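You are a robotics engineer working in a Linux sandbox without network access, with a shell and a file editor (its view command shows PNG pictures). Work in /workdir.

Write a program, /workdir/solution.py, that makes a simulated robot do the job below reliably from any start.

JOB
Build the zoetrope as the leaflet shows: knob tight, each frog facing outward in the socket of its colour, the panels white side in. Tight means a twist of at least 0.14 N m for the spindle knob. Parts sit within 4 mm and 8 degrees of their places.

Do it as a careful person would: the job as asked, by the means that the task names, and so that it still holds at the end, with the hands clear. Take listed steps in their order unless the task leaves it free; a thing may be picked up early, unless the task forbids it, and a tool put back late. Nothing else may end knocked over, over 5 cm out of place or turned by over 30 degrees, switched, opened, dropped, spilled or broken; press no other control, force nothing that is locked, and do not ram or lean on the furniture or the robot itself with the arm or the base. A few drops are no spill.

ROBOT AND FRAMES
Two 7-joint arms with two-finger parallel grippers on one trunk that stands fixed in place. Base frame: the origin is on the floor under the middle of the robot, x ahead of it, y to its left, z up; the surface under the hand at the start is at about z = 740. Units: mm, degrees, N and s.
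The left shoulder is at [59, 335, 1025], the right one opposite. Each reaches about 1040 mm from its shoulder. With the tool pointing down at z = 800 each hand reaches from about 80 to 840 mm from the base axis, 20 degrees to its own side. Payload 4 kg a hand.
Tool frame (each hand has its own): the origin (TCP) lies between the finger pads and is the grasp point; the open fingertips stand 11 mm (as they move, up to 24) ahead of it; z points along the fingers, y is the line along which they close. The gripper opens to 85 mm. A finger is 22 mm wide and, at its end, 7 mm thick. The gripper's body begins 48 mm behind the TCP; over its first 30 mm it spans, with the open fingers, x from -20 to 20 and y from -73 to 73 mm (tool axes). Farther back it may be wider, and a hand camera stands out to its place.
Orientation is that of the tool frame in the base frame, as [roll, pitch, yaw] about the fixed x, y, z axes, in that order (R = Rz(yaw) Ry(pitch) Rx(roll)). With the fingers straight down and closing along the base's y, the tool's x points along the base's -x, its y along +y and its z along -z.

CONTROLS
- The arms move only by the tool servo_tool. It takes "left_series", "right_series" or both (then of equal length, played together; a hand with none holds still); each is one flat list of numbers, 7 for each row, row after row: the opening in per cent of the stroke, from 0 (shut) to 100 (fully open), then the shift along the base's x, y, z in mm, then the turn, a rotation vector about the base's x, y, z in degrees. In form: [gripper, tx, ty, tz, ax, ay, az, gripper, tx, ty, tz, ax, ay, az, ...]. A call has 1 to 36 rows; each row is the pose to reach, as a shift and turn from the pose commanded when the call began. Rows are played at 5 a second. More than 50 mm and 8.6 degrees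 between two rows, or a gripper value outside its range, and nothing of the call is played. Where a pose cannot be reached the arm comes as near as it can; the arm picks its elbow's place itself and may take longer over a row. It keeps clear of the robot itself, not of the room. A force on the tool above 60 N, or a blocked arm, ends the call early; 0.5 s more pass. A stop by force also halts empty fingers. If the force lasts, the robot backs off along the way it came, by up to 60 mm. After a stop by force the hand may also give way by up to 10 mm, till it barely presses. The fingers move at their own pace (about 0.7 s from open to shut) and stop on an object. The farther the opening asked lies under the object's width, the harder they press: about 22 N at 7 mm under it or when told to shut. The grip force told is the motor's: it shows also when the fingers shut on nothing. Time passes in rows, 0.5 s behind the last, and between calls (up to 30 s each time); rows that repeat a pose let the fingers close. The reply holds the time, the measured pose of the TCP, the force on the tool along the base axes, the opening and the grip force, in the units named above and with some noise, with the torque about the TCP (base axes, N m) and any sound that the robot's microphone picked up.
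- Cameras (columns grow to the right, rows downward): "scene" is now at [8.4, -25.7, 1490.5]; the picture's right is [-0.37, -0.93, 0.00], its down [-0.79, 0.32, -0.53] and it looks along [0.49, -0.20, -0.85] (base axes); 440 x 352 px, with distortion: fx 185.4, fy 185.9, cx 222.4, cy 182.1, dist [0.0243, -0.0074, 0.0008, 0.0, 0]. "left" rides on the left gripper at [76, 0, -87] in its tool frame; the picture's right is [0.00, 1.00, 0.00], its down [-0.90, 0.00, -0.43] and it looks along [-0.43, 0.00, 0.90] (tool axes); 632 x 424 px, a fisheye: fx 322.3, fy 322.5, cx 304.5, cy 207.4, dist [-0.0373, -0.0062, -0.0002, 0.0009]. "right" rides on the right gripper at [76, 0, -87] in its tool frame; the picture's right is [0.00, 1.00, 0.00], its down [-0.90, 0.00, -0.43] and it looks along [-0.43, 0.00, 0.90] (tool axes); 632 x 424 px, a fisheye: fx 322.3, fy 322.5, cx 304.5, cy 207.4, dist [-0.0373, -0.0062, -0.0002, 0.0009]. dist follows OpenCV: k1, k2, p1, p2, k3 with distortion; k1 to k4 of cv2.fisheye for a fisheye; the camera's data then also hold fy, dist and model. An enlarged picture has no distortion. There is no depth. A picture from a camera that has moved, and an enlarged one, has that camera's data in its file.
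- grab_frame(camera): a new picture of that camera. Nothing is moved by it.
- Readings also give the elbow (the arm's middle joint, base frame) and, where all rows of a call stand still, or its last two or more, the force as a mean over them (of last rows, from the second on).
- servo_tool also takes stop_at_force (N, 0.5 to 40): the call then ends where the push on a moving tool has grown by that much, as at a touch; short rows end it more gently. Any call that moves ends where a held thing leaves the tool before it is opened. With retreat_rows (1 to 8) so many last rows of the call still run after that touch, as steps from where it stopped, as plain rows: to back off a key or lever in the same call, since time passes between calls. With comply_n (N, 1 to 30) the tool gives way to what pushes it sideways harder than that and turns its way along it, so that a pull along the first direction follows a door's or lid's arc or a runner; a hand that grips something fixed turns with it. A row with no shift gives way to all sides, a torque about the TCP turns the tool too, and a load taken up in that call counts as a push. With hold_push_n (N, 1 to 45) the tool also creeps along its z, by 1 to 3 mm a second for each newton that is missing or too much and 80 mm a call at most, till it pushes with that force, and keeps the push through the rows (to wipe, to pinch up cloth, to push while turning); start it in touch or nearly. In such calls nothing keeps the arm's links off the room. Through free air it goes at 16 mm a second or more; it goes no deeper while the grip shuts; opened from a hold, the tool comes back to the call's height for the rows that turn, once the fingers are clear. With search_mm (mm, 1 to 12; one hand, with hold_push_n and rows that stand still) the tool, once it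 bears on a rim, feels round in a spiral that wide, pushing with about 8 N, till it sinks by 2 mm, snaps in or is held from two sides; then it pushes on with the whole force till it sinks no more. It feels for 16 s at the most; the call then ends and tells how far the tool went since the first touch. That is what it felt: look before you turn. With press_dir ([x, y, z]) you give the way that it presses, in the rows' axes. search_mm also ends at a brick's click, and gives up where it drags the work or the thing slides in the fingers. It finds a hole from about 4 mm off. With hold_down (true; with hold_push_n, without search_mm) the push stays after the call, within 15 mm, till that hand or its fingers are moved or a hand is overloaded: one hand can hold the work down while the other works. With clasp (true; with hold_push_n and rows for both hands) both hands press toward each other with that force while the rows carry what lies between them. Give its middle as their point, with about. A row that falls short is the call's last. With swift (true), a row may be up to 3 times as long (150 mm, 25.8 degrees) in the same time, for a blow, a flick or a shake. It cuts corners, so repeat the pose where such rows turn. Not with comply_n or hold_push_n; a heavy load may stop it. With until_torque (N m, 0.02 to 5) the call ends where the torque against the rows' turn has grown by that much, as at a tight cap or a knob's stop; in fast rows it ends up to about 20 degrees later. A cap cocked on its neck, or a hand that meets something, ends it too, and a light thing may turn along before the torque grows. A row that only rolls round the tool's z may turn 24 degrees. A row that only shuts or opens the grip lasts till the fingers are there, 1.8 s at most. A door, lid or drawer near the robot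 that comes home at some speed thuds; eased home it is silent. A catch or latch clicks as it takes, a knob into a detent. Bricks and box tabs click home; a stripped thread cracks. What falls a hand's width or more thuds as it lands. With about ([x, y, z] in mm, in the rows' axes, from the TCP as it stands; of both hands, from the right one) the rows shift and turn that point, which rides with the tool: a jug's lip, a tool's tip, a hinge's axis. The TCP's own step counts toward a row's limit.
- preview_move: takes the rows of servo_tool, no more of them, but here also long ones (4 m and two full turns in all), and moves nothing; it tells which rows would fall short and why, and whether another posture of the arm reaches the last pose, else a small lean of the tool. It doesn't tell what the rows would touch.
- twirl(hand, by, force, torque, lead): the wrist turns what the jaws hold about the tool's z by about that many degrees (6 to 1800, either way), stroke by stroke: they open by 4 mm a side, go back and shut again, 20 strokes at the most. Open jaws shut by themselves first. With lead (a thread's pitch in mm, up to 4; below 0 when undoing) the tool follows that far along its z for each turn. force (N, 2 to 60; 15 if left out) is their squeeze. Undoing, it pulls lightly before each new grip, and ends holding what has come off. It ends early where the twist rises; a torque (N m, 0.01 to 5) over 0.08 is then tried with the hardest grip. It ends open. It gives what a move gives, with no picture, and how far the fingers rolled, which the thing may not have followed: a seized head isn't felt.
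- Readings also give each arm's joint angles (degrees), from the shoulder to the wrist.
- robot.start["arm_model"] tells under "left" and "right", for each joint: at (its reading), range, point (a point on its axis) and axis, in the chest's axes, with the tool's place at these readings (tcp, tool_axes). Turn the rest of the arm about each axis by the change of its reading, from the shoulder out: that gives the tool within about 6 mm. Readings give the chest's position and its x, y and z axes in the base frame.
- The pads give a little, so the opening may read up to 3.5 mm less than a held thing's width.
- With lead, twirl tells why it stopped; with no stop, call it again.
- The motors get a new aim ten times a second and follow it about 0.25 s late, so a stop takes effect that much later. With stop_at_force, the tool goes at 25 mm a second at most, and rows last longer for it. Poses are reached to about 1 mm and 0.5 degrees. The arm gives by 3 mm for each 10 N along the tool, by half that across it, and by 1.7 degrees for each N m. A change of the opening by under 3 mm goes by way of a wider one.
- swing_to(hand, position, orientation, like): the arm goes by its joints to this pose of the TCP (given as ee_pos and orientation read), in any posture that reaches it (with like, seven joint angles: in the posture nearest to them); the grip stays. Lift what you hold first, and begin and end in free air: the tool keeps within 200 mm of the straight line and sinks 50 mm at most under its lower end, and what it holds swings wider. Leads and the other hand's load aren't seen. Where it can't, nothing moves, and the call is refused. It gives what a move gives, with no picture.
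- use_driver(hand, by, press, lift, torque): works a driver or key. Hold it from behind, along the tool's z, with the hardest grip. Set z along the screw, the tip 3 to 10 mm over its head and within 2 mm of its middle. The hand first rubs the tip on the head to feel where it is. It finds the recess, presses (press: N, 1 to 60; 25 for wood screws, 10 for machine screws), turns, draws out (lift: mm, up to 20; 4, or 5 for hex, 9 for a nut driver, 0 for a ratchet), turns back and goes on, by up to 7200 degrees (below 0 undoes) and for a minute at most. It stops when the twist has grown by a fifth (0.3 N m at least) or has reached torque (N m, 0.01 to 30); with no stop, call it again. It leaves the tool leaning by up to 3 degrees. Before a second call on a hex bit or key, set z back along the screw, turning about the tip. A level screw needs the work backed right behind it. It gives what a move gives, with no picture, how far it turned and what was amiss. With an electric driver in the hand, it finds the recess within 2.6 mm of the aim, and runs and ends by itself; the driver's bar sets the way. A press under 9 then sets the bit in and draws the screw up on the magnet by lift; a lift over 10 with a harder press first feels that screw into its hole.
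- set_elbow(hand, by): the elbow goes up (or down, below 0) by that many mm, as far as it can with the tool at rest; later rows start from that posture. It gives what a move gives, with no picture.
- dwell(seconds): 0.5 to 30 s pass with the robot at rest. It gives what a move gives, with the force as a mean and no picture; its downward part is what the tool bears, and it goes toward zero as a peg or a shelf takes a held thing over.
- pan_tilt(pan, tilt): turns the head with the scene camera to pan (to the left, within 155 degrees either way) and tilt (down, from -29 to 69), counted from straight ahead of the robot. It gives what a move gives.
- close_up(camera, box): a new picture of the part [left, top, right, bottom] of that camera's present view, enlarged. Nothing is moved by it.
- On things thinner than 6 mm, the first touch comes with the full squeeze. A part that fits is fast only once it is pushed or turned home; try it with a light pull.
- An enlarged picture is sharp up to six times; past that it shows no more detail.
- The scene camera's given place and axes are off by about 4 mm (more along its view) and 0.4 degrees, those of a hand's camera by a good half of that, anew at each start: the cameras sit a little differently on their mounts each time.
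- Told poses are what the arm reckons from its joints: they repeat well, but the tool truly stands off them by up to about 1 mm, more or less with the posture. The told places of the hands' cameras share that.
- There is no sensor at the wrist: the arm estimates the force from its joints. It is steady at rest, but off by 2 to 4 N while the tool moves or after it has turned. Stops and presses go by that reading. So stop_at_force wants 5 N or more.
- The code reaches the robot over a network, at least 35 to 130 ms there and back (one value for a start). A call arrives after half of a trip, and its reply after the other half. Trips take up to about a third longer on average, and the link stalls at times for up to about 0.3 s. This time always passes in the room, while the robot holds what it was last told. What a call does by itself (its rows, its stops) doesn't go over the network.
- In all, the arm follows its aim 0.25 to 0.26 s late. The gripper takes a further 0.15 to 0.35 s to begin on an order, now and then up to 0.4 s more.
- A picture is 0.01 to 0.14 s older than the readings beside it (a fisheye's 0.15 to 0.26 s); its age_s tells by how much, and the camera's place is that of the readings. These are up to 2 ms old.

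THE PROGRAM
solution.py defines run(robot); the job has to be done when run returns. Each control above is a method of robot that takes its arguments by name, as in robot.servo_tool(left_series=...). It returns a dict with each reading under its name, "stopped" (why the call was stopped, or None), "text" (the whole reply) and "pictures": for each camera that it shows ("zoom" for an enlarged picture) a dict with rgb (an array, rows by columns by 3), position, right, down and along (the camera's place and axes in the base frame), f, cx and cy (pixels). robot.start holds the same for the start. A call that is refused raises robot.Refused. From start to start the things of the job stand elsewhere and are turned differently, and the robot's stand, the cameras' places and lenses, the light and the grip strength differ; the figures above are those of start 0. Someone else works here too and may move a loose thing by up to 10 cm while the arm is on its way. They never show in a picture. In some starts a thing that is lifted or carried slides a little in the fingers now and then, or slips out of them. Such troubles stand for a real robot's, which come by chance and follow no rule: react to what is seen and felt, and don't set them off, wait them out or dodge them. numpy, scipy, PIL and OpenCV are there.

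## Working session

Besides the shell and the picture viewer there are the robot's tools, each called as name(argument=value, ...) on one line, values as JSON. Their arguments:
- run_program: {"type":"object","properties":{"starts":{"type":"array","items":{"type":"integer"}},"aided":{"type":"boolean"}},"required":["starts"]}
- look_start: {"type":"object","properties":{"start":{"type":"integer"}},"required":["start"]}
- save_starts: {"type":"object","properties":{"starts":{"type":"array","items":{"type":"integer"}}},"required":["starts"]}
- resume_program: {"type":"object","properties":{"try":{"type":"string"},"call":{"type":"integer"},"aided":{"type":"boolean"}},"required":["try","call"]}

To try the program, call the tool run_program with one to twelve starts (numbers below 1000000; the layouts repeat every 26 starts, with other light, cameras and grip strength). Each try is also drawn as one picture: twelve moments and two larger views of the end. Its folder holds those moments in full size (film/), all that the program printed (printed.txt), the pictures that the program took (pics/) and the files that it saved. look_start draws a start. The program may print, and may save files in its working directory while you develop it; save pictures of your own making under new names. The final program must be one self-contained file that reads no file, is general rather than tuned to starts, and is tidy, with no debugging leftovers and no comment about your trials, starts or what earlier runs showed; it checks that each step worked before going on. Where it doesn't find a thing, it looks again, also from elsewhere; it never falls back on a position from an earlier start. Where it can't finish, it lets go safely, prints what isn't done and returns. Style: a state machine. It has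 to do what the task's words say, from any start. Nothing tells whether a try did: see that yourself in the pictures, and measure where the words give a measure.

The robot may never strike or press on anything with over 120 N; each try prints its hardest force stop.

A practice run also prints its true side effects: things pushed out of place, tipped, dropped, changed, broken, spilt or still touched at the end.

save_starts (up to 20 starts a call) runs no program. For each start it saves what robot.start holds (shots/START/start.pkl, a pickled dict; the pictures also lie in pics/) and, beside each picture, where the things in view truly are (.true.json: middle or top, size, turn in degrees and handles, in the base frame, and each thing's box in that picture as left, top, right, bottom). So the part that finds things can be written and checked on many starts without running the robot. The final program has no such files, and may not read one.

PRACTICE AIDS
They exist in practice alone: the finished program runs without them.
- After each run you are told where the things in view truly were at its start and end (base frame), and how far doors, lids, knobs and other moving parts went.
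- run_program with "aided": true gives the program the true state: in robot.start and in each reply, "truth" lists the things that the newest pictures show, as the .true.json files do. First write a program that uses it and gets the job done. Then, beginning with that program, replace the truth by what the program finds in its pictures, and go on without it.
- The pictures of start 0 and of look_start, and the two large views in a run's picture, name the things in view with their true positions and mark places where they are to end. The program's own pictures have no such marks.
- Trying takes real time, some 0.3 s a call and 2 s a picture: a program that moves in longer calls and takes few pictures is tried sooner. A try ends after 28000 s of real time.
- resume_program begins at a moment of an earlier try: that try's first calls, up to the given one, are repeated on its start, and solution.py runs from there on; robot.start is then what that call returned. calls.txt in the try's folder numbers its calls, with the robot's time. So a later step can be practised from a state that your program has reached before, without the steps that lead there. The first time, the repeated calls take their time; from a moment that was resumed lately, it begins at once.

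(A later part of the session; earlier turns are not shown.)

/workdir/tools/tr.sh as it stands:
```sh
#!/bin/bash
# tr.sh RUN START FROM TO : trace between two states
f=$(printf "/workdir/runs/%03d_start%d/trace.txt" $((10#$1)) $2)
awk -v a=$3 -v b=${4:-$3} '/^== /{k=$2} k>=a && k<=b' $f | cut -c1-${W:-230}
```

```bash
cd /workdir; cat src/45_scene.py
```

```text
# --------------------------------------------------------------------------
# What is known of the table
# --------------------------------------------------------------------------

class Scene:
    """All things on the table, with the poses at which they were last seen."""

    def __init__(self):
        self.foot, self.rack, self.leaflet, self.board = Foot(), Rack(), Leaflet(), Board()
        self.platter, self.knob = Platter(), Knob()
        self.frogs = [Frog(station) for station in range(8)]
        self.panels = [Panel(number) for number in range(8)]
        self.stages = [[self.platter], [self.knob], self.frogs, self.panels]
        self.parts = sum(self.stages, [])
        self.things = [self.foot, self.rack, self.leaflet, self.board] + self.parts

    def solids(self, *left_out):
        return np.concatenate([solid((100, 1500), (-1500, 1500), (TABLE - 100, TABLE))] + [
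            moved(thing.pose, thing.solids) for thing in self.things if thing.pose and thing not in left_out])

    def ground(self, point, *left_out):
        """The height of the table, the board or the platter under a point."""
        heights = [TABLE]
        for thing, top in ((self.rack, BOARD), (self.board, BOARD), (self.platter, Platter.FLOOR)):
            if thing.pose and thing not in left_out:
                inside = distances(thing.solids[:1], thing.pose.inv()([point]) * (1, 1, 0) + UP)[0, 0] < 0
                heights += [thing.pose.p[2] + top] * int(inside)
        return max(heights)

    def from_edge(self, point):
        """How far a point is inside the table's edges; the rack stands in its near left corner."""
        x, y, _ = point - self.rack.pose.p
        return min(x + 205, 490 - x, y + 995, 205 - y)

    def on_table(self, point):
        return self.from_edge(point) > -20

    def work_area(self):
        """Spots on the table from the rack to the platter's board."""
        spots = self.rack.pose(block(range(-120, 160, 20), range(-900, -60, 20), [0]))
        return spots[spots[:, 1] > self.board.pose.p[1] - 60]

    def small_loose_parts(self):
        return [part for part in self.frogs + [self.knob] if not part.fitted]

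    # Seats.

    def stations(self, part):
        """The places on the platter at which a part may go."""
        if isinstance(part, Panel):
            return sorted(set(range(8)) - {panel.station for panel in self.panels if panel.fitted})
        return [part.station]

    def seat(self, part, station):
        """The pose of a part when it is home. The round parts keep their turn."""
        if part is self.platter:
            return Pose.upright(self.foot.pose(UP * Foot.COLLAR), part.pose.yaw)
        if part is self.knob:
            return Pose.upright(self.platter.pose(UP * (Platter.HUB + 1)), part.pose.yaw)
        return self.platter.pose @ (Platter.SLOTS if isinstance(part, Panel) else Platter.SOCKETS)[station]

    def is_home(self, part, station):
        seat = self.seat(part, station)
        off = part.place - seat(part.middle)
        return norm(off * (1, 1, 0.85 if off[2] > 0 else 0.3)) < 3.3 and part.pose.gap(seat)[1] < 7

    def near_platter(self, part):
        return self.platter.fitted and norm((part.place - self.platter.place)[:2]) < Platter.RADIUS + 10

    def on_spindle(self, part):
        return norm((part.pose.p - self.foot.pose.p)[:2]) < 4 and part.stands

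    def place_platter(self, pose):
        """Takes note of the platter's pose on the spindle, and so of the foot's and of all that is built in."""
        self.platter.pose = pose
        self.foot.pose = Pose(p=pose.p - UP * Foot.COLLAR)
        for part in self.parts[1:]:
            if part.fitted:
                part.pose = self.seat(part, part.station)

    # Seeing.

    @staticmethod
    def spot_fixture(view, thing, xs, ys, yaws):
        pose, merit = find_fixture(view, thing, xs, ys, yaws)
        if merit < 0.25:
            raise Setback(f"the {thing.name} was not found")
        thing.pose = pose

    def fill_rack(self):
        for panel, slot in zip(self.panels, Rack.SLOTS):
            panel.pose = panel.rack_pose = self.rack.pose @ slot

    def spot_board(self, view):
        """The platter's board is of the same wood as the rack's."""
        wood = wood_like(view, self.rack.pose(block(range(-140, 141, 10), (-140, -205), [BOARD])),
                         [self.foot.pose(arc(130, 0, 60)[:, 0])])
        view = copy.copy(view)
        view.blind = 1 - cv2.dilate(cv2.morphologyEx(wood.astype(np.uint8), cv2.MORPH_OPEN, disc(15)), disc(15))
        x, y, _ = self.platter.pose.p
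        self.board.pose, _ = find_fixture(view, self.board, (x - 160, x + 160), (y - 150, y + 150), range(-10, 11, 2))

    def lookalikes(self, part):
        """The convex bodies, in the base frame, that have the colour of a frog or of the knob."""
        known = [(self.platter, socket(Platter.SOCKET))
                 for socket, colour in zip(Platter.SOCKETS, COLOURS) if colour in part.tints]
        if "brass" in part.tints:
            known += [(self.foot, Foot.COLLAR_CLOUD)] * (not self.platter.fitted)
            for other in (self.knob, self.frogs[COLOURS.index("yellow")]):
                if other is not part and other.merit > other.sure:
                    known += [(other, cloud) for cloud in other.clouds]
        return [thing.pose(cloud) for thing, cloud in known if thing.pose]

    def sightings(self, views, frog, point):
        return [Sighting(view, frog, point, self.lookalikes(frog)) for view in views]

    def unobstructed(self, views, part, pose):
        """The views, blind where a panel or a part that is built in stands before a part at this pose."""
        below_platter = pose(part.middle)[2] < TABLE + Foot.COLLAR
        others = [other for other in self.parts[0 if below_platter else 1:]
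                  if other is not part and other.pose and (other.fitted or isinstance(other, Panel))]
        spots, clear = pose(part.body[::1 + len(part.body) // 20, :3]), []
        for view in views:
            sight = np.concatenate([spots + far * unit(view.pose.p - spots) for far in range(12, 200, 4)])
            clear.append(view.without([other.pose(cloud) for other in others for cloud in other.clouds
                                       if distances(moved(other.pose, other.solids[:2]), sight).min() < 3]))
        return clear

    def patches(self, view, part):
        """Places in a view that have the colour of a frog or the knob and are nothing else that is known."""
        blind = view.without(self.lookalikes(part) + [self.leaflet.pose(Leaflet.CLOUD)]).blind
        return [blob.place for blob in blobs(view, coloured(view, *part.tints) * (1 - blind), TABLE + 28, 60, 4.0)
                if blob.area < 2500 and self.on_table(blob.place)]

    def stray_panel(self, views, panel):
        """Looks in two views for a panel that rests on something and is none of the other panels."""
        solids, others = self.solids(panel), [other for other in self.panels if other.pose and other is not panel]
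        unexplained = [view.without([other.pose(other.clouds[0]) for other in others]) for view in views]

        def likeness(pose, error):
            rests = -5 - error < clearance(solids, panel.body, pose) < 6 + error
            return panel_likeness(unexplained, pose) if rests and self.on_table(pose(panel.middle)) else 0.0

        rough = [right_way_up(views, pose) for pose in panel_poses(views) if pose(panel.middle)[2] > TABLE - 20]
        rough = sorted((Fit(pose, likeness(pose, 16)) for pose in rough), key=lambda fit: -fit.merit)
        starts = distinct(filter(None, [panel.pose] + [pose for pose, merit in rough if merit > 0.5]), 12, 4, 6)
        fits = [find_panel(self.unobstructed(views, panel, pose), panel, pose) for pose in starts]
        return best_fit(self.weighed(panel, Fit(pose, merit * likeness(pose, 4) ** 2)) for pose, merit in fits)

    def spot(self, view, part, within=np.inf):
        """Looks in one view for the platter, or for a frog or the knob within so much of where it was seen."""
        if part is self.platter:
            rough = find_platter(view, TABLE + BOARD)
            return rough if rough.merit > 0.35 else NOTHING
        if isinstance(part, Panel):
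            return NOTHING
        places = [place for place in self.patches(view, part) if not part.pose or norm(place - part.place) < within]
        return best_fit(self.weighed(part, find_knob([view], part, place, self.ground(place)) if part is self.knob
                                     else find_frog(self.sightings([view], part, place), self.ground(place)))
                        for place in places[:4])

    @staticmethod
    def weighed(part, fit):
        """A fit with less merit for each time that the part was looked for there in vain."""
        misses = sum(norm((fit.pose(part.middle) - place)[:2]) < 35 for place in part.misses if fit.pose)
        return fit._replace(merit=fit.merit - 0.1 * misses)

    def foot_has_moved(self, view):
        """Whether a view shows the foot at another place; takes note of it."""
        x, y, _ = self.foot.pose.p
        pose, merit = find_fixture(view, self.foot, (x - 120, x + 120), (y - 120, y + 120), [0])
        collar = view.project(pose(arc(15, Foot.COLLAR, 20)[:, 0]))
        brass = np.mean(view.sample(collar, coloured(view, *Knob.tints)) * view.shows(collar))
        has_moved = merit > 0.35 and brass > 0.6 and pose.gap(self.foot.pose)[0] > 8
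        if has_moved:
            self.foot.pose = pose
        return has_moved

    def refresh(self, view, *left_out):
        """Takes note of the foot, the loose frogs and the knob, if a view shows them better or elsewhere."""
        if not self.platter.fitted:
            self.foot_has_moved(view)
        for part in self.small_loose_parts():
            known = part.pose and part.merit > part.sure
            pose, merit = NOTHING if part in left_out else self.spot(view, part, 140 if known else np.inf)
            needed = np.clip(part.merit if part.pose else 0.0, 0.65 * part.sure, part.sure)
            if merit > needed and view.shows(view.project(pose(part.body[:, :3]))).all():
                if not known or merit > part.merit - 0.08 or norm(pose(part.middle) - part.place) > 30:
                    part.pose, part.merit = pose, merit

    def remeasure(self, views, part, pose, axes, how):
        """Measures a part that is near a pose; how tells in what ways it may be off, along and about these axes.

        If it does not fit well that way, it is taken to be askew, provided that this fits clearly better.
        """
        views, place = self.unobstructed(views, part, pose), pose(part.middle)
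        if isinstance(part, Frog):
            refine = functools.partial(refine_frog, self.sightings(views, part, place), reaches=(5, 3, 2), strictness=0.35)
        elif isinstance(part, Panel):
            refine = functools.partial(refine_panel, views, part, reaches=(3, 1.5, 0.8))
        elif part is self.knob:
            refine = functools.partial(fit_pose, knob_views(views, place), part.edges, reaches=(4, 3, 2, 1, 0.8))
        else:
            refine = functools.partial(fit_pose, views, part.edges, reaches=(3, 1.5, 0.8))
        frame = Pose(axes, pose(part.handle))
        fit = refit(refine, pose, frame, how)
        askew = refit(refine, pose, frame, ASKEW) if fit.merit < part.sure + 0.1 else NOTHING
        return askew if askew.merit > max(fit.merit + 0.15, part.sure) else fit

    def measure(self, views, part):
        """The pose of a loose part from two views of the place where it was spotted."""
        clear = self.unobstructed(views, part, part.pose)
        if isinstance(part, Frog):
            fit = find_frog(self.sightings(clear, part, part.pose(part.middle * 0.8)))
        elif part is self.knob:
            fit = find_knob(clear, part, part.place)
        elif part is self.platter:
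            fit = best_fit(find_platter(views[0], TABLE + height) for height in range(0, 80, 11))
            if fit.pose:
                leaning = lean_platter(views, fit.pose)
                fit = best_fit(self.remeasure(views, part, start, np.eye(3), LOOSE)
                               for start in (Pose.upright(leaning.p, leaning.yaw), leaning))
        else:
            start = white_side_first(views, part.pose)
            fit = self.remeasure(views, part, start, np.eye(3), OFFERED) if part.stands else NOTHING
            if fit.merit < 0.7:
                fit = best_fit([fit, self.stray_panel(views, part)])
        return self.grounded(views, part, *fit) if fit.pose else fit

    def grounded(self, views, part, pose, merit):
        """Shifts a pose that is about on the ground along the line of sight onto it, and doubts one in mid-air."""
        sight = pose(part.middle) - np.mean([view.pose.p for view in views], 0)
        drop = self.ground(pose(part.middle), part) - part.lowest(pose)
        if -4.5 < drop < 6:
            return Fit(pose.shifted(sight * drop / sight[2]), merit)
        return Fit(pose, merit * (1.0 if clearance(self.solids(part), part.body, pose) < 12 else 0.75))

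    def check_seat(self, views, part, station):
        """Looks whether a part is home at a station, and takes note of it."""
        seat = self.seat(part, station)
        start = white_side_first(views, seat) if isinstance(part, Panel) else seat
        pose, merit = self.remeasure(views, part, start, fingers_down(seat.yaw), SEATED)
        part.station, part.fitted = station, False
        if merit > 0.75 * part.sure:
            part.pose = pose
            part.fitted = self.is_home(part, station)
        return part.fitted

    def measure_platter(self, views, screens):
        """Finds how the platter now stands on the spindle; screens are convex bodies in front of it."""
        platter = self.platter
        built = [part.pose(cloud) for part in self.parts[1:] if part.fitted for cloud in part.clouds]
        clear = [view.without(screens + built) for view in views]
        (x, y, z), yaw = platter.pose.p, platter.pose.yaw
        refine = functools.partial(fit_pose, clear, platter.edges, reaches=(3, 1.5, 0.8))
        fit = refit(refine, Pose.upright((x, y, z), yaw), Pose(p=(x, y, z)), ON_SPINDLE)
        if fit.merit < 0.75:
            near = np.arange(-9, 10, 3.0)
            starts = [hunt(clear[0], platter.lines[::2], x + near, y + near, yaw + np.arange(-22, 23, 1.5), z),
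                      find_platter(views[0], z, platter.pose.p).pose]
            fit = best_fit([fit] + [refit(refine, start, start, ON_SPINDLE) for start in starts if start])
        if fit.merit < 0.8 * platter.sure:
            raise Setback("the platter was not seen on the spindle")
        self.place_platter(max((fit.pose @ station for station in STATIONS), key=lambda pose: (
            np.mean([socket_merit(view, pose) for view in views]) + 0.08 * (abs(wrap(pose.yaw - yaw)) < 22.5))))
```

```bash
cd /workdir; cat src/30_parts.py
```

```text
# --------------------------------------------------------------------------
# The things on the table, each in its own frame: origin under its middle, z up
# --------------------------------------------------------------------------

TABLE, BOARD = 740.0, 11.0
STATIONS = [Pose.upright((0, 0, 0), 45 * k) for k in range(8)]

Grasp = namedtuple("Grasp", "tool opening width cost leeway probe")


def pinch(point, yaw, pitch, depth, opening, width, cost=0.0, leeway=4.5, probe=0.0):
    """A grasp whose fingertips reach past a point by this depth and shut to this width, within the leeway.

    Before they shut, the fingers feel on by probe for what the part lies on.
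    """
    axes = fingers_down(yaw, pitch)
    tool = Pose(axes, np.add(point, axes[:, 2] * (depth - tip_ahead(width))))
    return Grasp(tool, opening, width, cost, leeway, probe)


def flanks(radius, low, high, bearing, count):
    """The two sides of an upright cylinder seen from this bearing."""
    return np.concatenate([segment(level(bearing + side) * radius + UP * low,
                                   level(bearing + side) * radius + UP * high, count) for side in (90, -90)])


class Thing:
    """Something with a pose (None while unknown), edges to fit and solids to keep clear of."""

    name = ""
    pose = None
    lines = solids = None

    def edges(self, pose, view):
        return self.lines


class Board(Thing):
    name = "platter's board"
    lines = rectangle(153, 139, BOARD, 16, 16)
    solids = solid((-153, 153), (-139, 139), (-20, BOARD))


class Rack(Thing):
    """The board with the panels' row of slots along its x and eight small holders beside them."""

    name = "rack"
    SLOTS = [Pose(p=(38 * (k - 3.5), 0, BOARD)) for k in range(8)]
    HOLDERS = [Pose(p=(x, y, BOARD)) for x in (-111, -37, 37, 111) for y in (-100, -175)]
    lines = np.concatenate([placed(Pose(p=-87.5 * EY), Board.lines)]
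                           + [placed(holder, rectangle(8, 8, 12, 2, 2)) for holder in HOLDERS]
                           + [segment(slot((0, y, 55)), slot((0, y, 100)), 3) for slot in SLOTS for y in (-38, 38)])
    solids = np.concatenate([moved(Pose(p=-87.5 * EY), Board.solids)]
                            + [solid((-8, 8), (-8, 8), (0, 12), frame=holder) for holder in HOLDERS]
                            + [solid((-6, 6), (-42, 42), (0, 14), frame=slot) for slot in SLOTS])


class Leaflet(Thing):
    """A tent card; the origin is the middle of its front edge."""

    name = "leaflet"
    PAPER = (1.01, 1.0, 0.96)
    FACE = Pose(turn(-60 * EY)) @ Pose(p=151 * EX)
    CLOUD = FACE(block(np.linspace(-155, 155, 9), np.linspace(-215, 215, 13), [0]))
    lines = placed(FACE, rectangle(151, 210.5, 0, 14, 18))
    solids = np.concatenate([solid((-151, 151), (-211, 211), (-40, 0), frame=FACE),
                             solid((140, 305), (-211, 211), (0, 262))])


class Foot(Thing):
    name = "foot"
    RADIUS, COLLAR, SPINDLE = 87.0, 32.0, 82.0
    COLLAR_CLOUD = np.concatenate([arc(26, 20, 16)[:, 0], arc(26, COLLAR, 16)[:, 0]])
    lines = np.concatenate([arc(RADIUS, 15, 36, 0, 220), arc(RADIUS, 3, 14, 180, 100), arc(22.7, COLLAR, 16)])
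    solids = np.concatenate([post(RADIUS, 0, 15), post(65, 0, 22), post(23, 0, COLLAR), post(4, 0, SPINDLE)])

    def edges(self, pose, view):
        bearing = heading(pose.inv()(view.pose.p))
        return np.concatenate([arc(self.RADIUS, 15, 40, bearing + 180, 220), arc(22.7, self.COLLAR, 30, bearing, 240),
                               flanks(3.95, self.COLLAR, 72, bearing, 10), arc(2.0, self.SPINDLE, 10)])


class Part(Thing):
    """A thing that is built in.

    clouds are its convex pieces and body is a set of balls that fills it. All
    of it lies within size of its middle, and it is held at its handle. It goes
    into its seat along its z, by travel from where it enters; before that it is
    held off along its x by sidestep, so that the seat can be seen. A fit with at
    least the merit sure counts as having found it. misses are the places where
    it was looked for in vain, fumbles the grasps that failed, and barred the
    arms that found no way to it.
    """

    clouds = body = middle = handle = station = None
    size, travel, sidestep, sure = 0.0, 0.0, 0.0, 0.0
    merit, setbacks = 0.0, 0
    misses = fumbles = barred = ()
    fitted = False

    @property
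    def place(self):
        return self.pose(self.middle)

    @property
    def stands(self):
        return self.pose.tilt < 10

    def grasps(self):
        """The grasps, in its own frame, with which it can be built in."""
        raise NotImplementedError

    def spare_grasps(self):
        """Grasps on the first of its solids, which leave room for the other hand to take it over."""
        return []

    def rough_grasps(self):
        """Grasps from above, however it lies now, that will do for moving it to a free place."""
        points, found = self.pose(self.body[:, :3] + self.body[:, 3:] * globe(80)[:, None]).reshape(-1, 3), []
        for yaw, pitch, roll in itertools.product(range(0, 360, 15), (0, -15, 15, -30, 30), (0, -12, 12)):
            frame = Pose(fingers_down(yaw, pitch) @ turn(EX * roll), self.place)
            along, across, down = frame.inv()(points).T
            for shift, depth in itertools.product((0, -7, 7), (10, 6, 3, 0)):
                low, high = np.sort(across[(abs(along - shift) < 11) & (down < depth)])[[0, -1]]
                width = round(high - low)
                tool = self.pose.inv() @ frame @ Pose(p=(shift, (low + high) / 2, depth - tip_ahead(min(width, 50))))
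                cost = (width + abs(shift) + abs(low + high)) / 3 + abs(roll) / 6 - depth
                found += [Grasp(tool, width + play, width, cost + 10 - play / 2, max(10, width - 20), 0.0)
                          for play in (12, 6) if width < 50]
        return found

    def fumbled(self, grasp):
        """How often a grasp like this one has failed."""
        return sum(np.less(grasp.tool.gap(failed.tool), (3, 20)).all() for failed in self.fumbles)

    def lowest(self, pose):
        return min(pose(cloud)[:, 2].min() for cloud in self.clouds)


class Platter(Part):
    name = "platter"
    RADIUS, FLOOR, RIM, HUB = 120.0, 6.0, 22.0, 40.0
    SOCKETS = [station @ Pose(p=(66, 0, 6)) for station in STATIONS]
    SLOTS = [station @ Pose.upright((106, 0, 6), 180) for station in STATIONS]
    SOCKET = block((-12, 12), (-12, 12), (0, 12))
    SOCKET_LINES = np.concatenate([rectangle(10.85, 10.85, 11, 6, 6), rectangle(5.75, 5.75, 11, 3, 3)])
    SLOT_LINES = rectangle(5.3, 41.3, 16, 2, 12)
    HUB_GRASP = pinch(UP * HUB, 0, 0, 10, 42, 31.8)
    middle = handle = UP * 20
    size, travel, sure = 120.0, 50.0, 0.45

    def __init__(self):
        self.lines = np.concatenate([placed(socket, self.SOCKET_LINES) for socket in self.SOCKETS]
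                                    + [placed(slot, self.SLOT_LINES) for slot in self.SLOTS])
        self.solids = np.concatenate([post(self.RADIUS, 0, self.FLOOR), post(16, 0, self.HUB)]
                                     + [solid((-11, 11), (-11, 11), (0, 11), frame=socket) for socket in self.SOCKETS]
                                     + [solid((-5.3, 5.3), (-42, 42), (0, 16), frame=slot) for slot in self.SLOTS])
        self.clouds = [np.concatenate([arc(self.RADIUS, z, 40)[:, 0] for z in (0, self.RIM)])]
        centres = np.concatenate([arc(radius, 11, radius // 3)[:, 0] for radius in (108, 80, 50, 25)])
        self.body = np.c_[centres, np.full(len(centres), 11.0)]

    def grasps(self):
        return [pinch(UP * self.HUB, yaw, 0, 28, 58, 31.8) for yaw in np.arange(22.5, 360, 45)]


class Knob(Part):
    """A knurled nut with a closed cap on top and a neck below."""

    name, tints = "knob", ("brass", "yellow")
    middle = handle = UP * 16.5
    size, travel, sure = 25.0, 9.0, 0.6
    LEAD, HEIGHT = 1.25, 26.0
    TWIST_GRASP = pinch(middle, 0, 0, 6, 37, 27.8)
    PROFILE = ((13.6, 9.6), (13.7, 22.0), (13.5, 23.0), (8.25, HEIGHT))
    UPPER_RINGS, LOWER_RINGS = [(8.25, HEIGHT), (12.5, 23.75)], [(7.6, 0.4), (4.3, 0), (3.4, 1.5)]
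    clouds = [np.concatenate([arc(radius, z, 60)[:, 0] for radius, z in PROFILE]),
              np.concatenate([arc(7.9, z, 40)[:, 0] for z in (0.4, 10)])]
    solids = np.concatenate([post(7.7, 0, 10), post(13.7, 9.5, 26)])
    body = np.array([(0, 0, 16.5, 14), (0, 0, 7, 7.5)])

    def edges(self, pose, view):
        above = unit(pose.inv()(view.pose.p))[2]
        rings = self.UPPER_RINGS if above > 0.3 else self.LOWER_RINGS if above < -0.3 else []
        return np.concatenate([silhouette(self.clouds, pose, view, 2.0)] + [arc(*ring, 20) for ring in rings])

    def grasps(self):
        return [pinch(self.middle, yaw, 0, depth, opening, 27.8, (45 - opening) / 4 + 11 - depth)
                for yaw in range(0, 360, 20) for depth, opening in ((11, 45), (11, 37), (6, 45), (6, 37), (2, 37))]

    def spare_grasps(self):
        return [pinch(UP * z, yaw, pitch, depth, 29, 15.4) for yaw in range(0, 360, 15)
                for pitch, z, depth in ((180, 0, 7.5), (90, -3.5, 7), (-90, -3.5, 7))]


class Frog(Part):
    """A frog on a square stem, looking along its x. Each colour shows another moment of the hop."""

    PITCHES = (0, 14, 12, 6, 0, -6, -12, -10)
    STEMS = (27.1, 35.7, 47.9, 58.6, 63.5, 57.2, 46.0, 33.9)
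    LEGS = (6.75, 8.1, 10.25, 10.5, 10.2, 10.25, 10.1, 8.0)
    TRUNK = np.array([15.3, 12.35, 9.45])
    size, travel, sure = 50.0, 11.0, 0.7

    def __init__(self, station):
        self.station, self.colour = station, COLOURS[station]
        self.name = f"{self.colour} frog"
        self.tints = ("yellow", "brass") if self.colour == "yellow" else (self.colour,)
        stem, leg = self.STEMS[station], self.LEGS[station]
        self.middle = self.handle = np.array([0.9, 0, stem])
        self.trunk = trunk = Pose(turn(-EY * self.PITCHES[station]), self.middle)
        self.hips = trunk((-9, 0, -leg))
        self.skin = [trunk(lump(0, self.TRUNK, 900, 3.2)), block((-4, 4), (-4, 4), (0, stem))]
        self.eyes = []
        self.solids = [solid((-4, 4), (-4, 4), (0, stem)), solid((-15.3, 15.3), (-12.4, 12.4), (-10, 9.5), 8, trunk)]
        beads = [(x, y, 0, 9.5) for x in (-6, 6) for y in (-3.2, 3.2)]
        for side in (-1, 1):
            self.skin += [trunk(lump((10.5, 9 * side, -7.9), (3.8, 2.85, 4.5), 120)),
                          trunk(lump((-9, 10.5 * side, -leg), (9, 4.2, leg), 300))]
            self.eyes += [trunk(lump((8, 7 * side, 10.7), 4.7, 200))]
            self.solids += [solid((-17, -1), 10.5 * side + np.array([-4, 4]), (1 - 2 * leg, 0), 4, trunk),
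                            moved(trunk @ Pose(p=(8, 7 * side, 0)), post(4.7, 0, 15.2))]
            beads += [(-9 + x, 10.5 * side, z * (leg - 4) - leg, 4.2) for x, z in ((-5, 0), (4, 0), (0, -1), (0, 0))]
            beads += [(10.5, 9 * side, -8.5, 3.6)]
        beads = np.array(beads + [(8, -7, 10.7, 4.7), (8, 7, 10.7, 4.7)])
        self.body = np.r_[balls((0, 0), (0, 0), (0, stem - 5), 4.5), np.c_[trunk(beads[:, :3]), beads[:, 3]]]
        self.clouds, self.solids = self.skin + self.eyes, np.concatenate(self.solids)
        self.bare = min(cloud[:, 2].min() for cloud in self.skin[2:])

    def behind_trunk(self, points, eye):
        sight = points + np.arange(0, 32, 2.0)[:, None, None] * unit(eye - points)
        return np.linalg.norm(self.trunk.inv()(sight) / self.TRUNK, 3.2, -1).min(0) < 1.02

    def skin_edges(self, pose, view, lookalikes=()):
        """The outline of the skin, except in front of things of the same colour."""
        return silhouette(self.skin, pose, view, 1.6, self.eyes + [pose.inv()(cloud) for cloud in lookalikes])

    def edges(self, pose, view, lookalikes=()):
        rims = silhouette(self.eyes, pose, view, 1.6)
        rims = rims[~self.behind_trunk(rims[:, 0], pose.inv()(view.pose.p))]
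        return np.r_[self.skin_edges(pose, view, lookalikes), rims]

    def grasps(self):
        """From the sides it is held by its hips, which must be well within the pads."""
        holds = [(self.hips + ahead * EX, yaw, 27.5, 13, 1.5 * (ahead - 6)) for yaw in (0, 180) for ahead in (6, 9)]
        holds += [(self.middle, yaw, 33, 22, 7) for yaw in (90, 270)]
        return [pinch(point, yaw, pitch, depth - less, width + play, width, cost + more + less ** 2 / 24 + 4 - play / 4)
                for point, yaw, width, depth, cost in holds
                for pitch, more in ((0, 0), (15, 2), (30, 6), (-15, 7), (-30, 14))
                for play, less in itertools.product((16, 10), (0, 7, 11))]

    def spare_grasps(self):
        highest = self.bare - 14
        found = []
        for yaw, pitch, depth in itertools.product(range(0, 360, 15), range(-180, 180, 15), (7, 4.5, 2.5, 1)):
            if abs(pitch) >= 60:
                cost = abs(wrap(yaw, 90)) / 10 + abs(abs(pitch) - 90) / 30 + (7 - depth) / 2
                found += [pinch(UP * z, yaw, pitch, depth, 22, 8, cost + (highest - z) / 8)
                          for z in np.arange(highest, -5, -4.0)[:4]]
        return found


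class Panel(Part):
    """A panel whose white side, with a black band at its foot, looks along its x."""

    HALF, HEIGHT, BAND, DARK = 38.0, 100.0, 17.0, 0.55
    middle, handle = UP * 50, UP * 92
    size, travel, sidestep, sure = 72.0, 16.0, -20.0, 0.5
    CORNERS = np.array([(0, -HALF, 0), (0, HALF, 0), (0, HALF, HEIGHT), (0, -HALF, HEIGHT)])
    WHITE = placed(Pose(turn(90 * EY), UP * 58), rectangle(41, 37, 2, 16, 16))
    clouds = [block((-2, 2), (-HALF, HALF), (0, HEIGHT))]
    solids = solid((-2, 2), (-HALF, HALF), (0, HEIGHT))
    body = balls((0, 0), (-HALF, HALF), (0, HEIGHT), 5.0)

    def __init__(self, number):
        self.name = f"panel {number + 1}"
        self.rack_pose = None

    def sunk(self, pose):
        """Up to what height a slot may hide it."""
        return self.travel if pose.tilt < 15 and pose.p[2] < TABLE + Foot.COLLAR + Platter.RIM else -np.inf

    def profile(self, eye):
        """The corners that show, in their order, from a point in its plane; none from any other point."""
        if abs(unit(eye - self.middle)[0]) > 0.1:
            return []
        corners = self.CORNERS[np.argsort(np.cross(unit(self.CORNERS - eye), self.middle - eye)[:, 0])]
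        return corners[((eye - corners) * (corners - self.middle) > 0).any(1)]

    def edges(self, pose, view):
        """Seen edge on, its corners count much. Seen from the front, the white outshines its thin black frame."""
        eye = pose.inv()(view.pose.p)
        facing, outline = unit(eye - self.middle)[0], silhouette(self.clouds, pose, view, 3.0)
        white = self.WHITE[self.WHITE[:, 0, 2] > (0 if facing > 0.55 else self.BAND + 1 if facing > 0.1 else np.inf)]
        edges = np.concatenate([white, outline[(outline[:, 0, 2] < self.BAND) | (facing < 0.55)]]
                               + [segment(corner - EX, corner + EX, 16) for corner in self.profile(eye)])
        return edges[edges[:, 0, 2] > self.sunk(pose)]

    def grasps(self):
        return [pinch(self.handle, yaw, pitch, 13, 20, 4, pitch / 4, 2) for yaw in (90, 270) for pitch in (0, 12, 24)]

    @staticmethod
    def upended(pose):
        return pose.swung(180 * EX, Panel.middle)

    def from_other_end(self, grasps):
        return [grasp._replace(tool=self.upended(Pose()) @ grasp.tool) for grasp in grasps]

    def spare_grasps(self):
        across = [pinch(UP * z, yaw, pitch, depth, STROKE, 2 * self.HALF, (z - 50) / 8 + (8 - depth) / 2, 4.5, 8 - depth)
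                  for z in (50, 65, 80, 93) for yaw in (0, 180) for pitch in range(-135, 136, 15) for depth in (8, 3, -1.5)]
        pinches = [pinch((0, self.HALF * np.sin(np.radians(yaw)) * side, z), yaw, side * pitch, 20, 22, 4, 0, 2)
                   for yaw in (90, 270) for side in (-1, 1) for z, pitch in ((65, 90), (100, 45))]
        found = [grasp for grasp in across + pinches if grasp.tool.inv()(self.CORNERS)[:, 2].min() > -35]
        return found + self.from_other_end(found)

    def rough_grasps(self):
        return []


def finger_boxes(opening):
    """The fingers in the tool frame, as spans along x, y and z and the size of balls to fill them."""
    tip, inner = tip_ahead(opening), opening / 2
    return [(xs, sorted(side * np.array(ys)), zs, radius) for side in (-1, 1) for xs, ys, zs, radius in (
        ((-11, 11), (inner, inner + 6.5), (tip - 37.5, tip), 3.25),
        ((-8, 8), (inner + 4, inner + 13.5), (tip - 45, tip - 7), 4.75),
        ((-19, 19), (inner + 2, inner + 32), (-75, tip - 41), 9))]


def jaw_boxes(opening):
    """The fingers and the gripper's body."""
    return finger_boxes(opening) + [
        ((-20, 20), (-46, 46), (-100, -48), 13), ((-20, 20), (-73, 73), (-100, -68), 13),
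        ((-55, -30), (-17, 17), (-122, -80), 12), ((-38, 38), (-38, 38), (-175, -97), 25)]


def gripper_boxes(opening):
    """The fingers, the gripper's body, the camera and the wrist."""
    return jaw_boxes(opening) + [((63, 97), (-17, 17), (-117, -83), 12), ((30, 80), (-45, 45), (-175, -128), 20),
                                 ((-48, 48), (-48, 48), (-370, -150), 48)]


@functools.lru_cache(None)
def gripper_body(opening):
    return np.concatenate([balls(*box) for box in gripper_boxes(opening)])


def gripper_solids(opening):
    return np.concatenate([solid(*box[:3]) for box in gripper_boxes(opening)])


def pad_points(width):
    """Points on the grey sides of the fingers' pads that face the hand camera, in the tool frame."""
    across = width / 2 + np.arange(2, 6)
    return block([11], np.r_[across, -across], tip_ahead(width) - np.arange(10, 34, 2))


def finger_edges(side, width):
    """The edges of one finger's pad, in the tool frame, as the hand camera sees them."""
    tip, inner = tip_ahead(width), width / 2
    lines = [((11, 6.5, -6), (11, 6.5, -37.4), 10), ((9.7, 0.8, -1.65), (9.7, 5.7, -1.65), 8),
             ((4, 0, 0), (-4, 0, 0), 6), ((-11, 0, -7), (-11, 0, -24), 10),
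             ((11, 2.3, -37.45), (11, 5.7, -37.45), 3)]
    return np.concatenate([segment(*((np.add(end, (0, inner, tip)) * (1, side, 1)) for end in (a, b)), count)
                           for a, b, count in lines])
```

```bash
cd /workdir; cat tools/sb.sh tools/st.sh tools/tq.sh; cat tools/replay.py; cat tools/debug.py; ls runs; ls runs/* | tail -30
```

```text
#!/bin/bash
# sb.sh RUN START : setbacks with their states
awk '/^==/{s=$2" "$3" "$4" "$5" "$6; for(i=7;i<=NF;i++) if($i ~ /^\[/){s=s" "$i" "$(i+1)" "$(i+2)" "$(i+4);break}} /^!!/{m=$0; sub(/^!! ([a-z_]+: )?/,"",m); sub(/in row.*hand\):/,"",m); sub(/; the commanded.*/,"",m); if(m!="dropped") print s" | "substr(m,1,85)}' /workdir/runs/$(printf %03d $1)_start$2/trace.txt | sed -E 's/ frog//g; s/\.[0-9]//g; s/the //g; s/ t[0-9]+ \[/ [/'
#!/bin/bash
# st.sh RUN START [FROM TO]: states, setbacks and fits only
W=${W:-125} /workdir/tools/tr.sh $1 $2 ${3:-0} ${4:-9999} | grep -v '^  #' | grep -v 'CHOOSE\|RECOVER\| PLAN ' | sed -E 's/ w[0-9]+ / /; s/ frog//; s/ +/ /g'
#!/bin/bash
# tq.sh RUN START FROM TO : compact trace
W=${W:-175} /workdir/tools/tr.sh $1 $2 $3 ${4:-$3} | sed -E "s/\{'stop_at_force': ([0-9]+)\}/f\1/; s/\{'stopped': 'stopped in/STOP/; s/ servo / /; s/ frog//; s/ q\[[^]]*\]//; s/ T-?[0-9.]+//; s/ +/ /g" | grep -v ' pic '
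"""replay.py RUN START SNAP : reruns one state offline on the recorded replies"""
from lib import *
import lib
exec(compile(open('/workdir/tools/debug.py').read(),'debug','exec'),lib.__dict__)
from lib import *
from lib import _restore,_snap,_pp,_Builder
Arm.follow_real=Arm.follow
def _follow(a,rows,again=True):
    r=a.rig.robot
    while r.n+1<len(r.rec) and r.rec[r.n+1][0] in("servo_tool","preview_move") and "stop_at_force" not in r.rec[r.n+1][1]:
        r.n+=1
        if r.rec[r.n][0]=="servo_tool": a.rig.reading.update(r.rec[r.n][2])
Arm.follow=_follow;Arm.can_follow=lambda *a:True
def _grip(a,o): a.opening=min(o,STROKE);_follow(a,[])
Arm.grip=_grip
class End(Exception): pass
class Rep:
    class Refused(Exception): pass
    def __init__(s,run,start):
        s.key=(run,start);s.dir='/workdir/runs/%03d_start%d'%(run,start);D=pickle.load(open(s.dir+'/rec.pkl','rb'));s.rec,s.snaps,s.events=D['rec'],D['snaps'],D['events'];s.n=0;s.start=s.full(0);s.t=0;s.t0=0;s.views=[]
    def full(s,n):
        r=dict(s.rec[n][2]);r['pictures']={c:{**p,'rgb':np.array(Image.open('%s/pics/%03d_%s.png'%(s.dir,s.picno(n),c)).convert('RGB'))} for c,p in r['pictures'].items() if n==0 or s.rec[n][0] in('close_up','grab_frame')};return r
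    def picno(s,n):
        if n==0: return 0
        if not hasattr(s,'map'):
            s.map={}
            for c in('zoom','left','right','scene'):
                fs=sorted(int(os.path.basename(f).split('_')[0]) for f in glob.glob(s.dir+'/pics/*_%s.png'%c));fs=[f for f in fs if f]
                s.map.update(zip([i for i,x in enumerate(s.rec) if i and isinstance(x[2],dict) and c in x[2]['pictures']],fs))
        return s.map[n]
    def __getattr__(s,name):
        if name.startswith('_') or name=='map': raise AttributeError
        def g(**k):
            if name=='swing_to' and s.rec[s.n+1][0]!=name: return {}
            if name=='preview_move' and (s.n+1>=len(s.rec) or s.rec[s.n+1][0]!=name): return dict(text='ok')
            while s.n+1<len(s.rec) and s.rec[s.n+1][0]!=name and s.rec[s.n+1][0]=='preview_move': s.n+=1
            if s.n+1>=len(s.rec) or s.rec[s.n+1][0]!=name: raise End(name)
            s.n+=1
            if isinstance(s.rec[s.n][2],str): raise s.Refused(s.rec[s.n][2])
            return s.full(s.n)
        return g
    def at(s,k):
        s.n=0;b=Builder(s);name,n,sn=s.snaps[k];_restore(b,sn);s.n=n
        if 'casts' not in sn:
            for a in b.arms: a.camera.cast=pickle.load(open('/tmp/cast.pkl','rb')).get(s.key+(a.side,),a.camera.cast)
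        for x in s.rec[1:n+1]:
            if x[0] not in('close_up','grab_frame','preview_move') and isinstance(x[2],dict): b.rig.reading.update(x[2])
        h=[i for i in range(1,n+1) if s.rec[i][0]=='grab_frame' and s.rec[i][1]['camera']=='scene']
        if h: b.rig.head.lens=View(s.full(h[-1])['pictures']['scene'])
        s.views=[]
        for c in [b.rig.head]+[a.camera for a in b.arms]:
            def z(p,c=c): v=Camera.zoom(c,p);s.views.append(v);return v
            c.zoom=z
        return b,State[name]
    def step(s,k):
        b,st=s.at(k)
        try: r=b.step(st)
        except End as e: r='end at '+str(e)
        return b,r
def overlay(v,things,r=.8):
    im=v.rgb.copy()
    if v.blind is not None: im[cv2.morphologyEx(v.blind,cv2.MORPH_GRADIENT,np.ones((2,2),np.uint8))>0]=(255,0,255)
    for t in things:
        if t.pose:
            e=t.pose(t.edges(t.pose,v)[:,0]);draw(v,e[v.shows(v.project(e))],im,r=r)
    return im
from builtins import print
if __name__=='__main__':
    R=Rep(int(sys.argv[1]),int(sys.argv[2]));ims=[];lb=[]
    for k in sys.argv[3:]:
        b,r=R.step(int(k));print(k,R.snaps[int(k)][0],'->',r,_pp(b.part.pose) if b.part else '')
        for v in R.views[-6:]: ims.append(overlay(v,[b.part,b.scene.platter] if b.part else b.scene.things));lb.append(k+' '+R.snaps[int(k)][0])
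    if ims: sheet('a',ims,3,.8,lb)

# ---- development-only tracing, left out of the final build
import time as _time, pickle as _pickle, os as _os, traceback as _tb, builtins as _bi
np.set_printoptions(precision=1,suppress=True,linewidth=200)
_LOG=None;MISREADINGS=()
def _log(*a):
    if _LOG: _bi.print(*a,file=_LOG,flush=True)
    else: _bi.print(*a)
def print(*a): _log('!!',*a)
def _pp(p): return 'None' if p is None else '[%.1f %.1f %.1f] y%.1f t%.1f'%(*p.p,p.yaw,p.tilt)
class _Trace:
    def __init__(s,robot):
        s._r=robot;s.start=dict(robot.start);s.Refused=robot.Refused;s.n=0;s.t0=_time.time();s.rec=[];s.t=0
        if 'arm_model' not in s.start: s.start['arm_model']=_ARM
        s.start.setdefault('pictures',{});s.start.pop('truth',None)
        s.rec.append(('start',{},s.strip(s.start)))
    def strip(s,r): return {**r,'pictures':{c:{k:v for k,v in p.items() if k!='rgb'} for c,p in r.get('pictures',{}).items()}}
    def __getattr__(s,name):
        f=getattr(s._r,name)
        def g(**k):
            s.n+=1
            try: r=f(**k)
            except s.Refused as e:
                s.rec.append((name,k,str(e)));_log(f"  #{s.n} {name} REFUSED {e}");raise
            x=s.strip(r)
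            if name not in('close_up','grab_frame'): x.pop('truth',None)
            s.rec.append((name,k,x));r.pop('truth',None);s.t=r.get('time',s.t)
            if name in('close_up','grab_frame'): _log(f"  #{s.n} pic {k.get('camera')}");return r
            if name=='dwell': return r
            if name=='preview_move':
                if 'short' in r['text']: _log(f"  #{s.n} preview {r['text'][:200]}")
                return r
            h=k.get('hand') or ('left' if 'left_series' in k else 'right')
            ex={a:(b[:90] if isinstance(b,str) else b) for a,b in r.items() if not a.startswith(('left_','right_','chest','head','stopped in')) and 'joints allow' not in a and a not in('text','truth','pictures','time') and b is not None}
            op={a:b for a,b in k.items() if not a.endswith('series') and a not in('hand','position','like','orientation','press_dir')}
            _log(f"  #{s.n} t{r['time']} {name[:5]} {h[0]} {r[h+'_ee_pos']} {r[h+'_orientation']} F{r[h+'_contact_force']} T{r[h+'_torque'][2]} w{r[h+'_grip_width']} q{[int(v) for v in r[h+'_joint angles']]} {op or ''} {ex or ''}".replace(', ',','))
            return r
        return g
def _spy(name):
    f=globals()[name]
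    def g(*a,**k):
        r=f(*a,**k)
        if name=='refit':
            pose,fr=a[1:3];axes=fr.R;_log('    refit m%.2f d%s r%s'%(r.merit,((r.pose@pose.inv())(fr.p)-fr.p)@axes,turn_vector(r.pose.R@pose.R.T)@axes),'tip',(r.pose.p-pose.p)@axes)
        else: _log('    %s m%.2f %s'%(name,r.merit,_pp(r.pose)))
        return r
    globals()[name]=g
for _n in('refit','mount_error'): _spy(_n)
def _P(p): return None if p is None else (p.R.tolist(),p.p.tolist())
def _U(p): return None if p is None else Pose(*p)
def _snap(b):
    plain=lambda o:{k:(v.item() if isinstance(v,np.generic) else v) for k,v in vars(o).items() if isinstance(v,(int,float,bool,np.generic,type(None))) and k not in('pose','part','held')}
    return dict(things={t.name:(_P(t.pose),plain(t)) for t in b.scene.things},me=plain(b),part=b.part and b.part.name,arm=b.arm.side,held=_P(b.held),
      plans=[(float(p.cost),p.arm.side,(_P(p.grasp.tool),)+tuple(float(v) for v in p.grasp[1:]),p.station,float(p.spin),p.way.name) for p in b.plans[:12]],
      cams={c.name:_P(c.error) for c in [b.rig.head]+[a.camera for a in b.arms]},open={a.side:float(a.opening) for a in b.arms},
      casts={c.name:c.cast.tolist() for c in [b.rig.head]+[a.camera for a in b.arms]},racked={p.name:_P(p.rack_pose) for p in b.scene.panels})
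def _restore(b,s):
    for t in b.scene.things:
        p,d=s['things'][t.name];t.pose=_U(p);vars(t).update(d)
        if t.name==s['part']: b.part=t
    vars(b).update(s['me']);b.arm=b.rig.arms[s['arm']];b.held=_U(s['held'])
    b.plans=[Plan(c,b.rig.arms[a],Grasp(_U(g[0]),*(g[1:]+(4.5,)*(len(g)==4)+(0.,))[:5]),Way[d] if isinstance(d,str) else Way.DIRECT,st,sp) for c,a,g,st,sp,d in s['plans']]
    for c in [b.rig.head]+[a.camera for a in b.arms]: c.error=_U(s['cams'][c.name])
    for a in b.arms: a.opening=s['open'][a.side]
    for c in [b.rig.head]+[a.camera for a in b.arms]: c.cast=np.array(s.get('casts',{}).get(c.name,(1.11,1,.87)))
    for p,sl in zip(b.scene.panels,Rack.SLOTS): p.rack_pose=b.scene.rack.pose and b.scene.rack.pose@sl
class _Builder(Builder):
    snaps=[];events=[];stop=None
    def step(b,state):
        tr=b.rig.robot;b.snaps.append((state.name,tr.n,_snap(b)))
        _log(f"== {len(b.snaps)-1} {state.name} {b.part.name if b.part else ''} {b.arm.side} t{tr.t} w{_time.time()-tr.t0:.0f}",_pp(b.part.pose)+' m%.2f'%b.part.merit if b.part else '',
             'c%.1f st%s spin%s'%(b.plans[0].cost,b.plans[0].station,b.plans[0].spin) if b.plans and state.name in('PICK','SPIN','INSERT') else '')
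        if b.stop and b.stop(state): return State.DONE
        try: n=super().step(state)
        except Exception: _log(_tb.format_exc());b.events.append('CRASH '+state.name);return State.DONE
        if n is State.RECOVER: b.events.append(state.name[:4].lower()+':'+(b.part.name.replace(' frog','').replace('anel ','') if b.part else ''))
        if tr.t>_TMAX: b.events.append('TIMEOUT');return State.DONE
        return n
    def look_at_platter(b,arm):
        o=b.scene.platter.pose;super().look_at_platter(arm);n=b.scene.platter.pose;_log('    platter',_pp(n),'d',n.p-o.p,'%.1f'%wrap(n.yaw-o.yaw))
    def measure_foot(b,arm):
        r=super().measure_foot(arm);_log('    foot',_pp(b.scene.foot.pose));return r
    def twist(b,arm):
        r=super().twist(arm);_log('    twist %.2f grip %s'%(r,max(x[2].get(arm.side+'_finger_force',0) for x in b.rig.robot.rec[-30:] if isinstance(x[2],dict))));return r
_TMAX=2400;_RESUME=None;_STOP=None
def run(robot):
    global _LOG
    _LOG=open('trace.txt','w');tr=_Trace(robot);b=_Builder(tr)
    if _STOP: b.stop=lambda st:_STOP(b,st)
    try:
        if _RESUME:
            _restore(b,_RESUME[2]);st=State[_RESUME[0]]
            while st is not State.DONE: st=b.step(st)
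        else: b.run()
    finally: _pickle.dump(dict(rec=tr.rec,snaps=b.snaps,events=b.events),open('rec.pkl','wb'))
    _bi.print(sum(p.fitted for p in b.scene.parts),'fitted',' '.join(b.events)[:300])
_ARM={'left': {'at': [-7.93, 28.61, -38.62, 84.0, 18.15, 73.77, 147.64], 'range': [[-175.0, 175.0], [-126.0, 126.0], [-175.0, 175.0], [2.0, 145.0], [-175.0, 175.0], [-117.0, 117.0], [-175.0, 175.0]], 'point': [[60.0, 330.0, -128.4], [59.3, 335.3, 0.0], [158.2, 355.5, 184.7], [255.2, 364.0, 371.3], [421.4, 251.5, 314.8], [507.2, 196.9, 285.1], [507.0, 196.9, 117.6]], 'axis': [[0.0, 0.0, -1.0], [-0.138, 0.9904, 0.0], [0.4743, 0.0661, 0.8779], [0.4349, 0.8494, -0.2989], [0.8108, -0.5138, -0.2804], [0.5353, 0.8447, 0.0001], [-0.0007, 0.0006, -1.0]], 'slides': [False, False, False, False, False, False, False], 'tcp': [506.9, 197.0, -24.4], 'tool_axes': [[-1.0, 0.0, 0.0007], [0.0, 1.0, 0.0006], [-0.0007, 0.0006, -1.0]]}, 'right': {'at': [-25.84, 32.58, -65.46, 83.33, 29.63, 82.77, 140.15], 'range': [[-175.0, 175.0], [-126.0, 126.0], [-175.0, 175.0], [2.0, 145.0], [-175.0, 175.0], [-117.0, 117.0], [-175.0, 175.0]], 'point': [[60.0, -330.0, -128.4], [57.7, -334.8, 0.0], [156.9, -390.0, 177.3], [255.6, -434.8, 357.7], [411.3, -298.1, 334.9], [492.1, -230.7, 321.7], [492.2, -230.5, 154.2]], 'axis': [[0.0, 0.0, 1.0], [0.4358, 0.9, 0.0], [-0.4847, 0.2347, -0.8426], [-0.5088, 0.7079, 0.4899], [-0.7629, -0.6344, 0.1243], [-0.6395, 0.7688, -0.0009], [-0.0018, -0.0004, 1.0]], 'slides': [False, False, False, False, False, False, False], 'tcp': [492.5, -230.5, 12.2], 'tool_axes': [[-1.0, 0.0017, -0.0018], [0.0017, 1.0, 0.0004], [0.0018, 0.0004, -1.0]]}}
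002_start1
004_start1
005_start1
006_start8
007_start8
008_start0
008_start1
008_start5
008_start9
009_start8
010_start8
011_start8
012_start8
013_start8
014_start27
014_start30
014_start31
014_start36
014_start38
014_start40
014_start41
014_start42
014_start44
014_start46
014_start49
014_start50
015_start16
016_start34
016_start8
017_start8
018_start8
019_start0
019_start1
019_start16
019_start20
019_start3
019_start5
020_start0
020_start1
020_start15
020_start16
020_start20
020_start24
020_start4
020_start5
021_start1
021_start16
021_start18
021_start23
021_start24
021_start4
021_start5
022_start1
022_start10
022_start12
022_start16
022_start18
022_start20
022_start23
022_start24
022_start4
022_start5
023_start54
023_start58
023_start59
023_start61
023_start63
023_start65
023_start66
023_start69
023_start71
023_start73
023_start74
023_start77
024_start78
024_start79
024_start80
024_start81
024_start82
024_start83
024_start84
024_start85
024_start86
024_start87
024_start88
024_start89
025_start100
025_start101
025_start90
025_start91
025_start92
025_start93
025_start94
025_start95
025_start96
025_start97
025_start98
025_start99

runs/025_start97:
calls.txt
film
film.png
pics
printed.txt
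rec.pkl
solution.py
trace.txt

runs/025_start98:
calls.txt
film
film.png
pics
printed.txt
rec.pkl
solution.py
trace.txt

runs/025_start99:
calls.txt
film
film.png
pics
printed.txt
rec.pkl
solution.py
trace.txt
```

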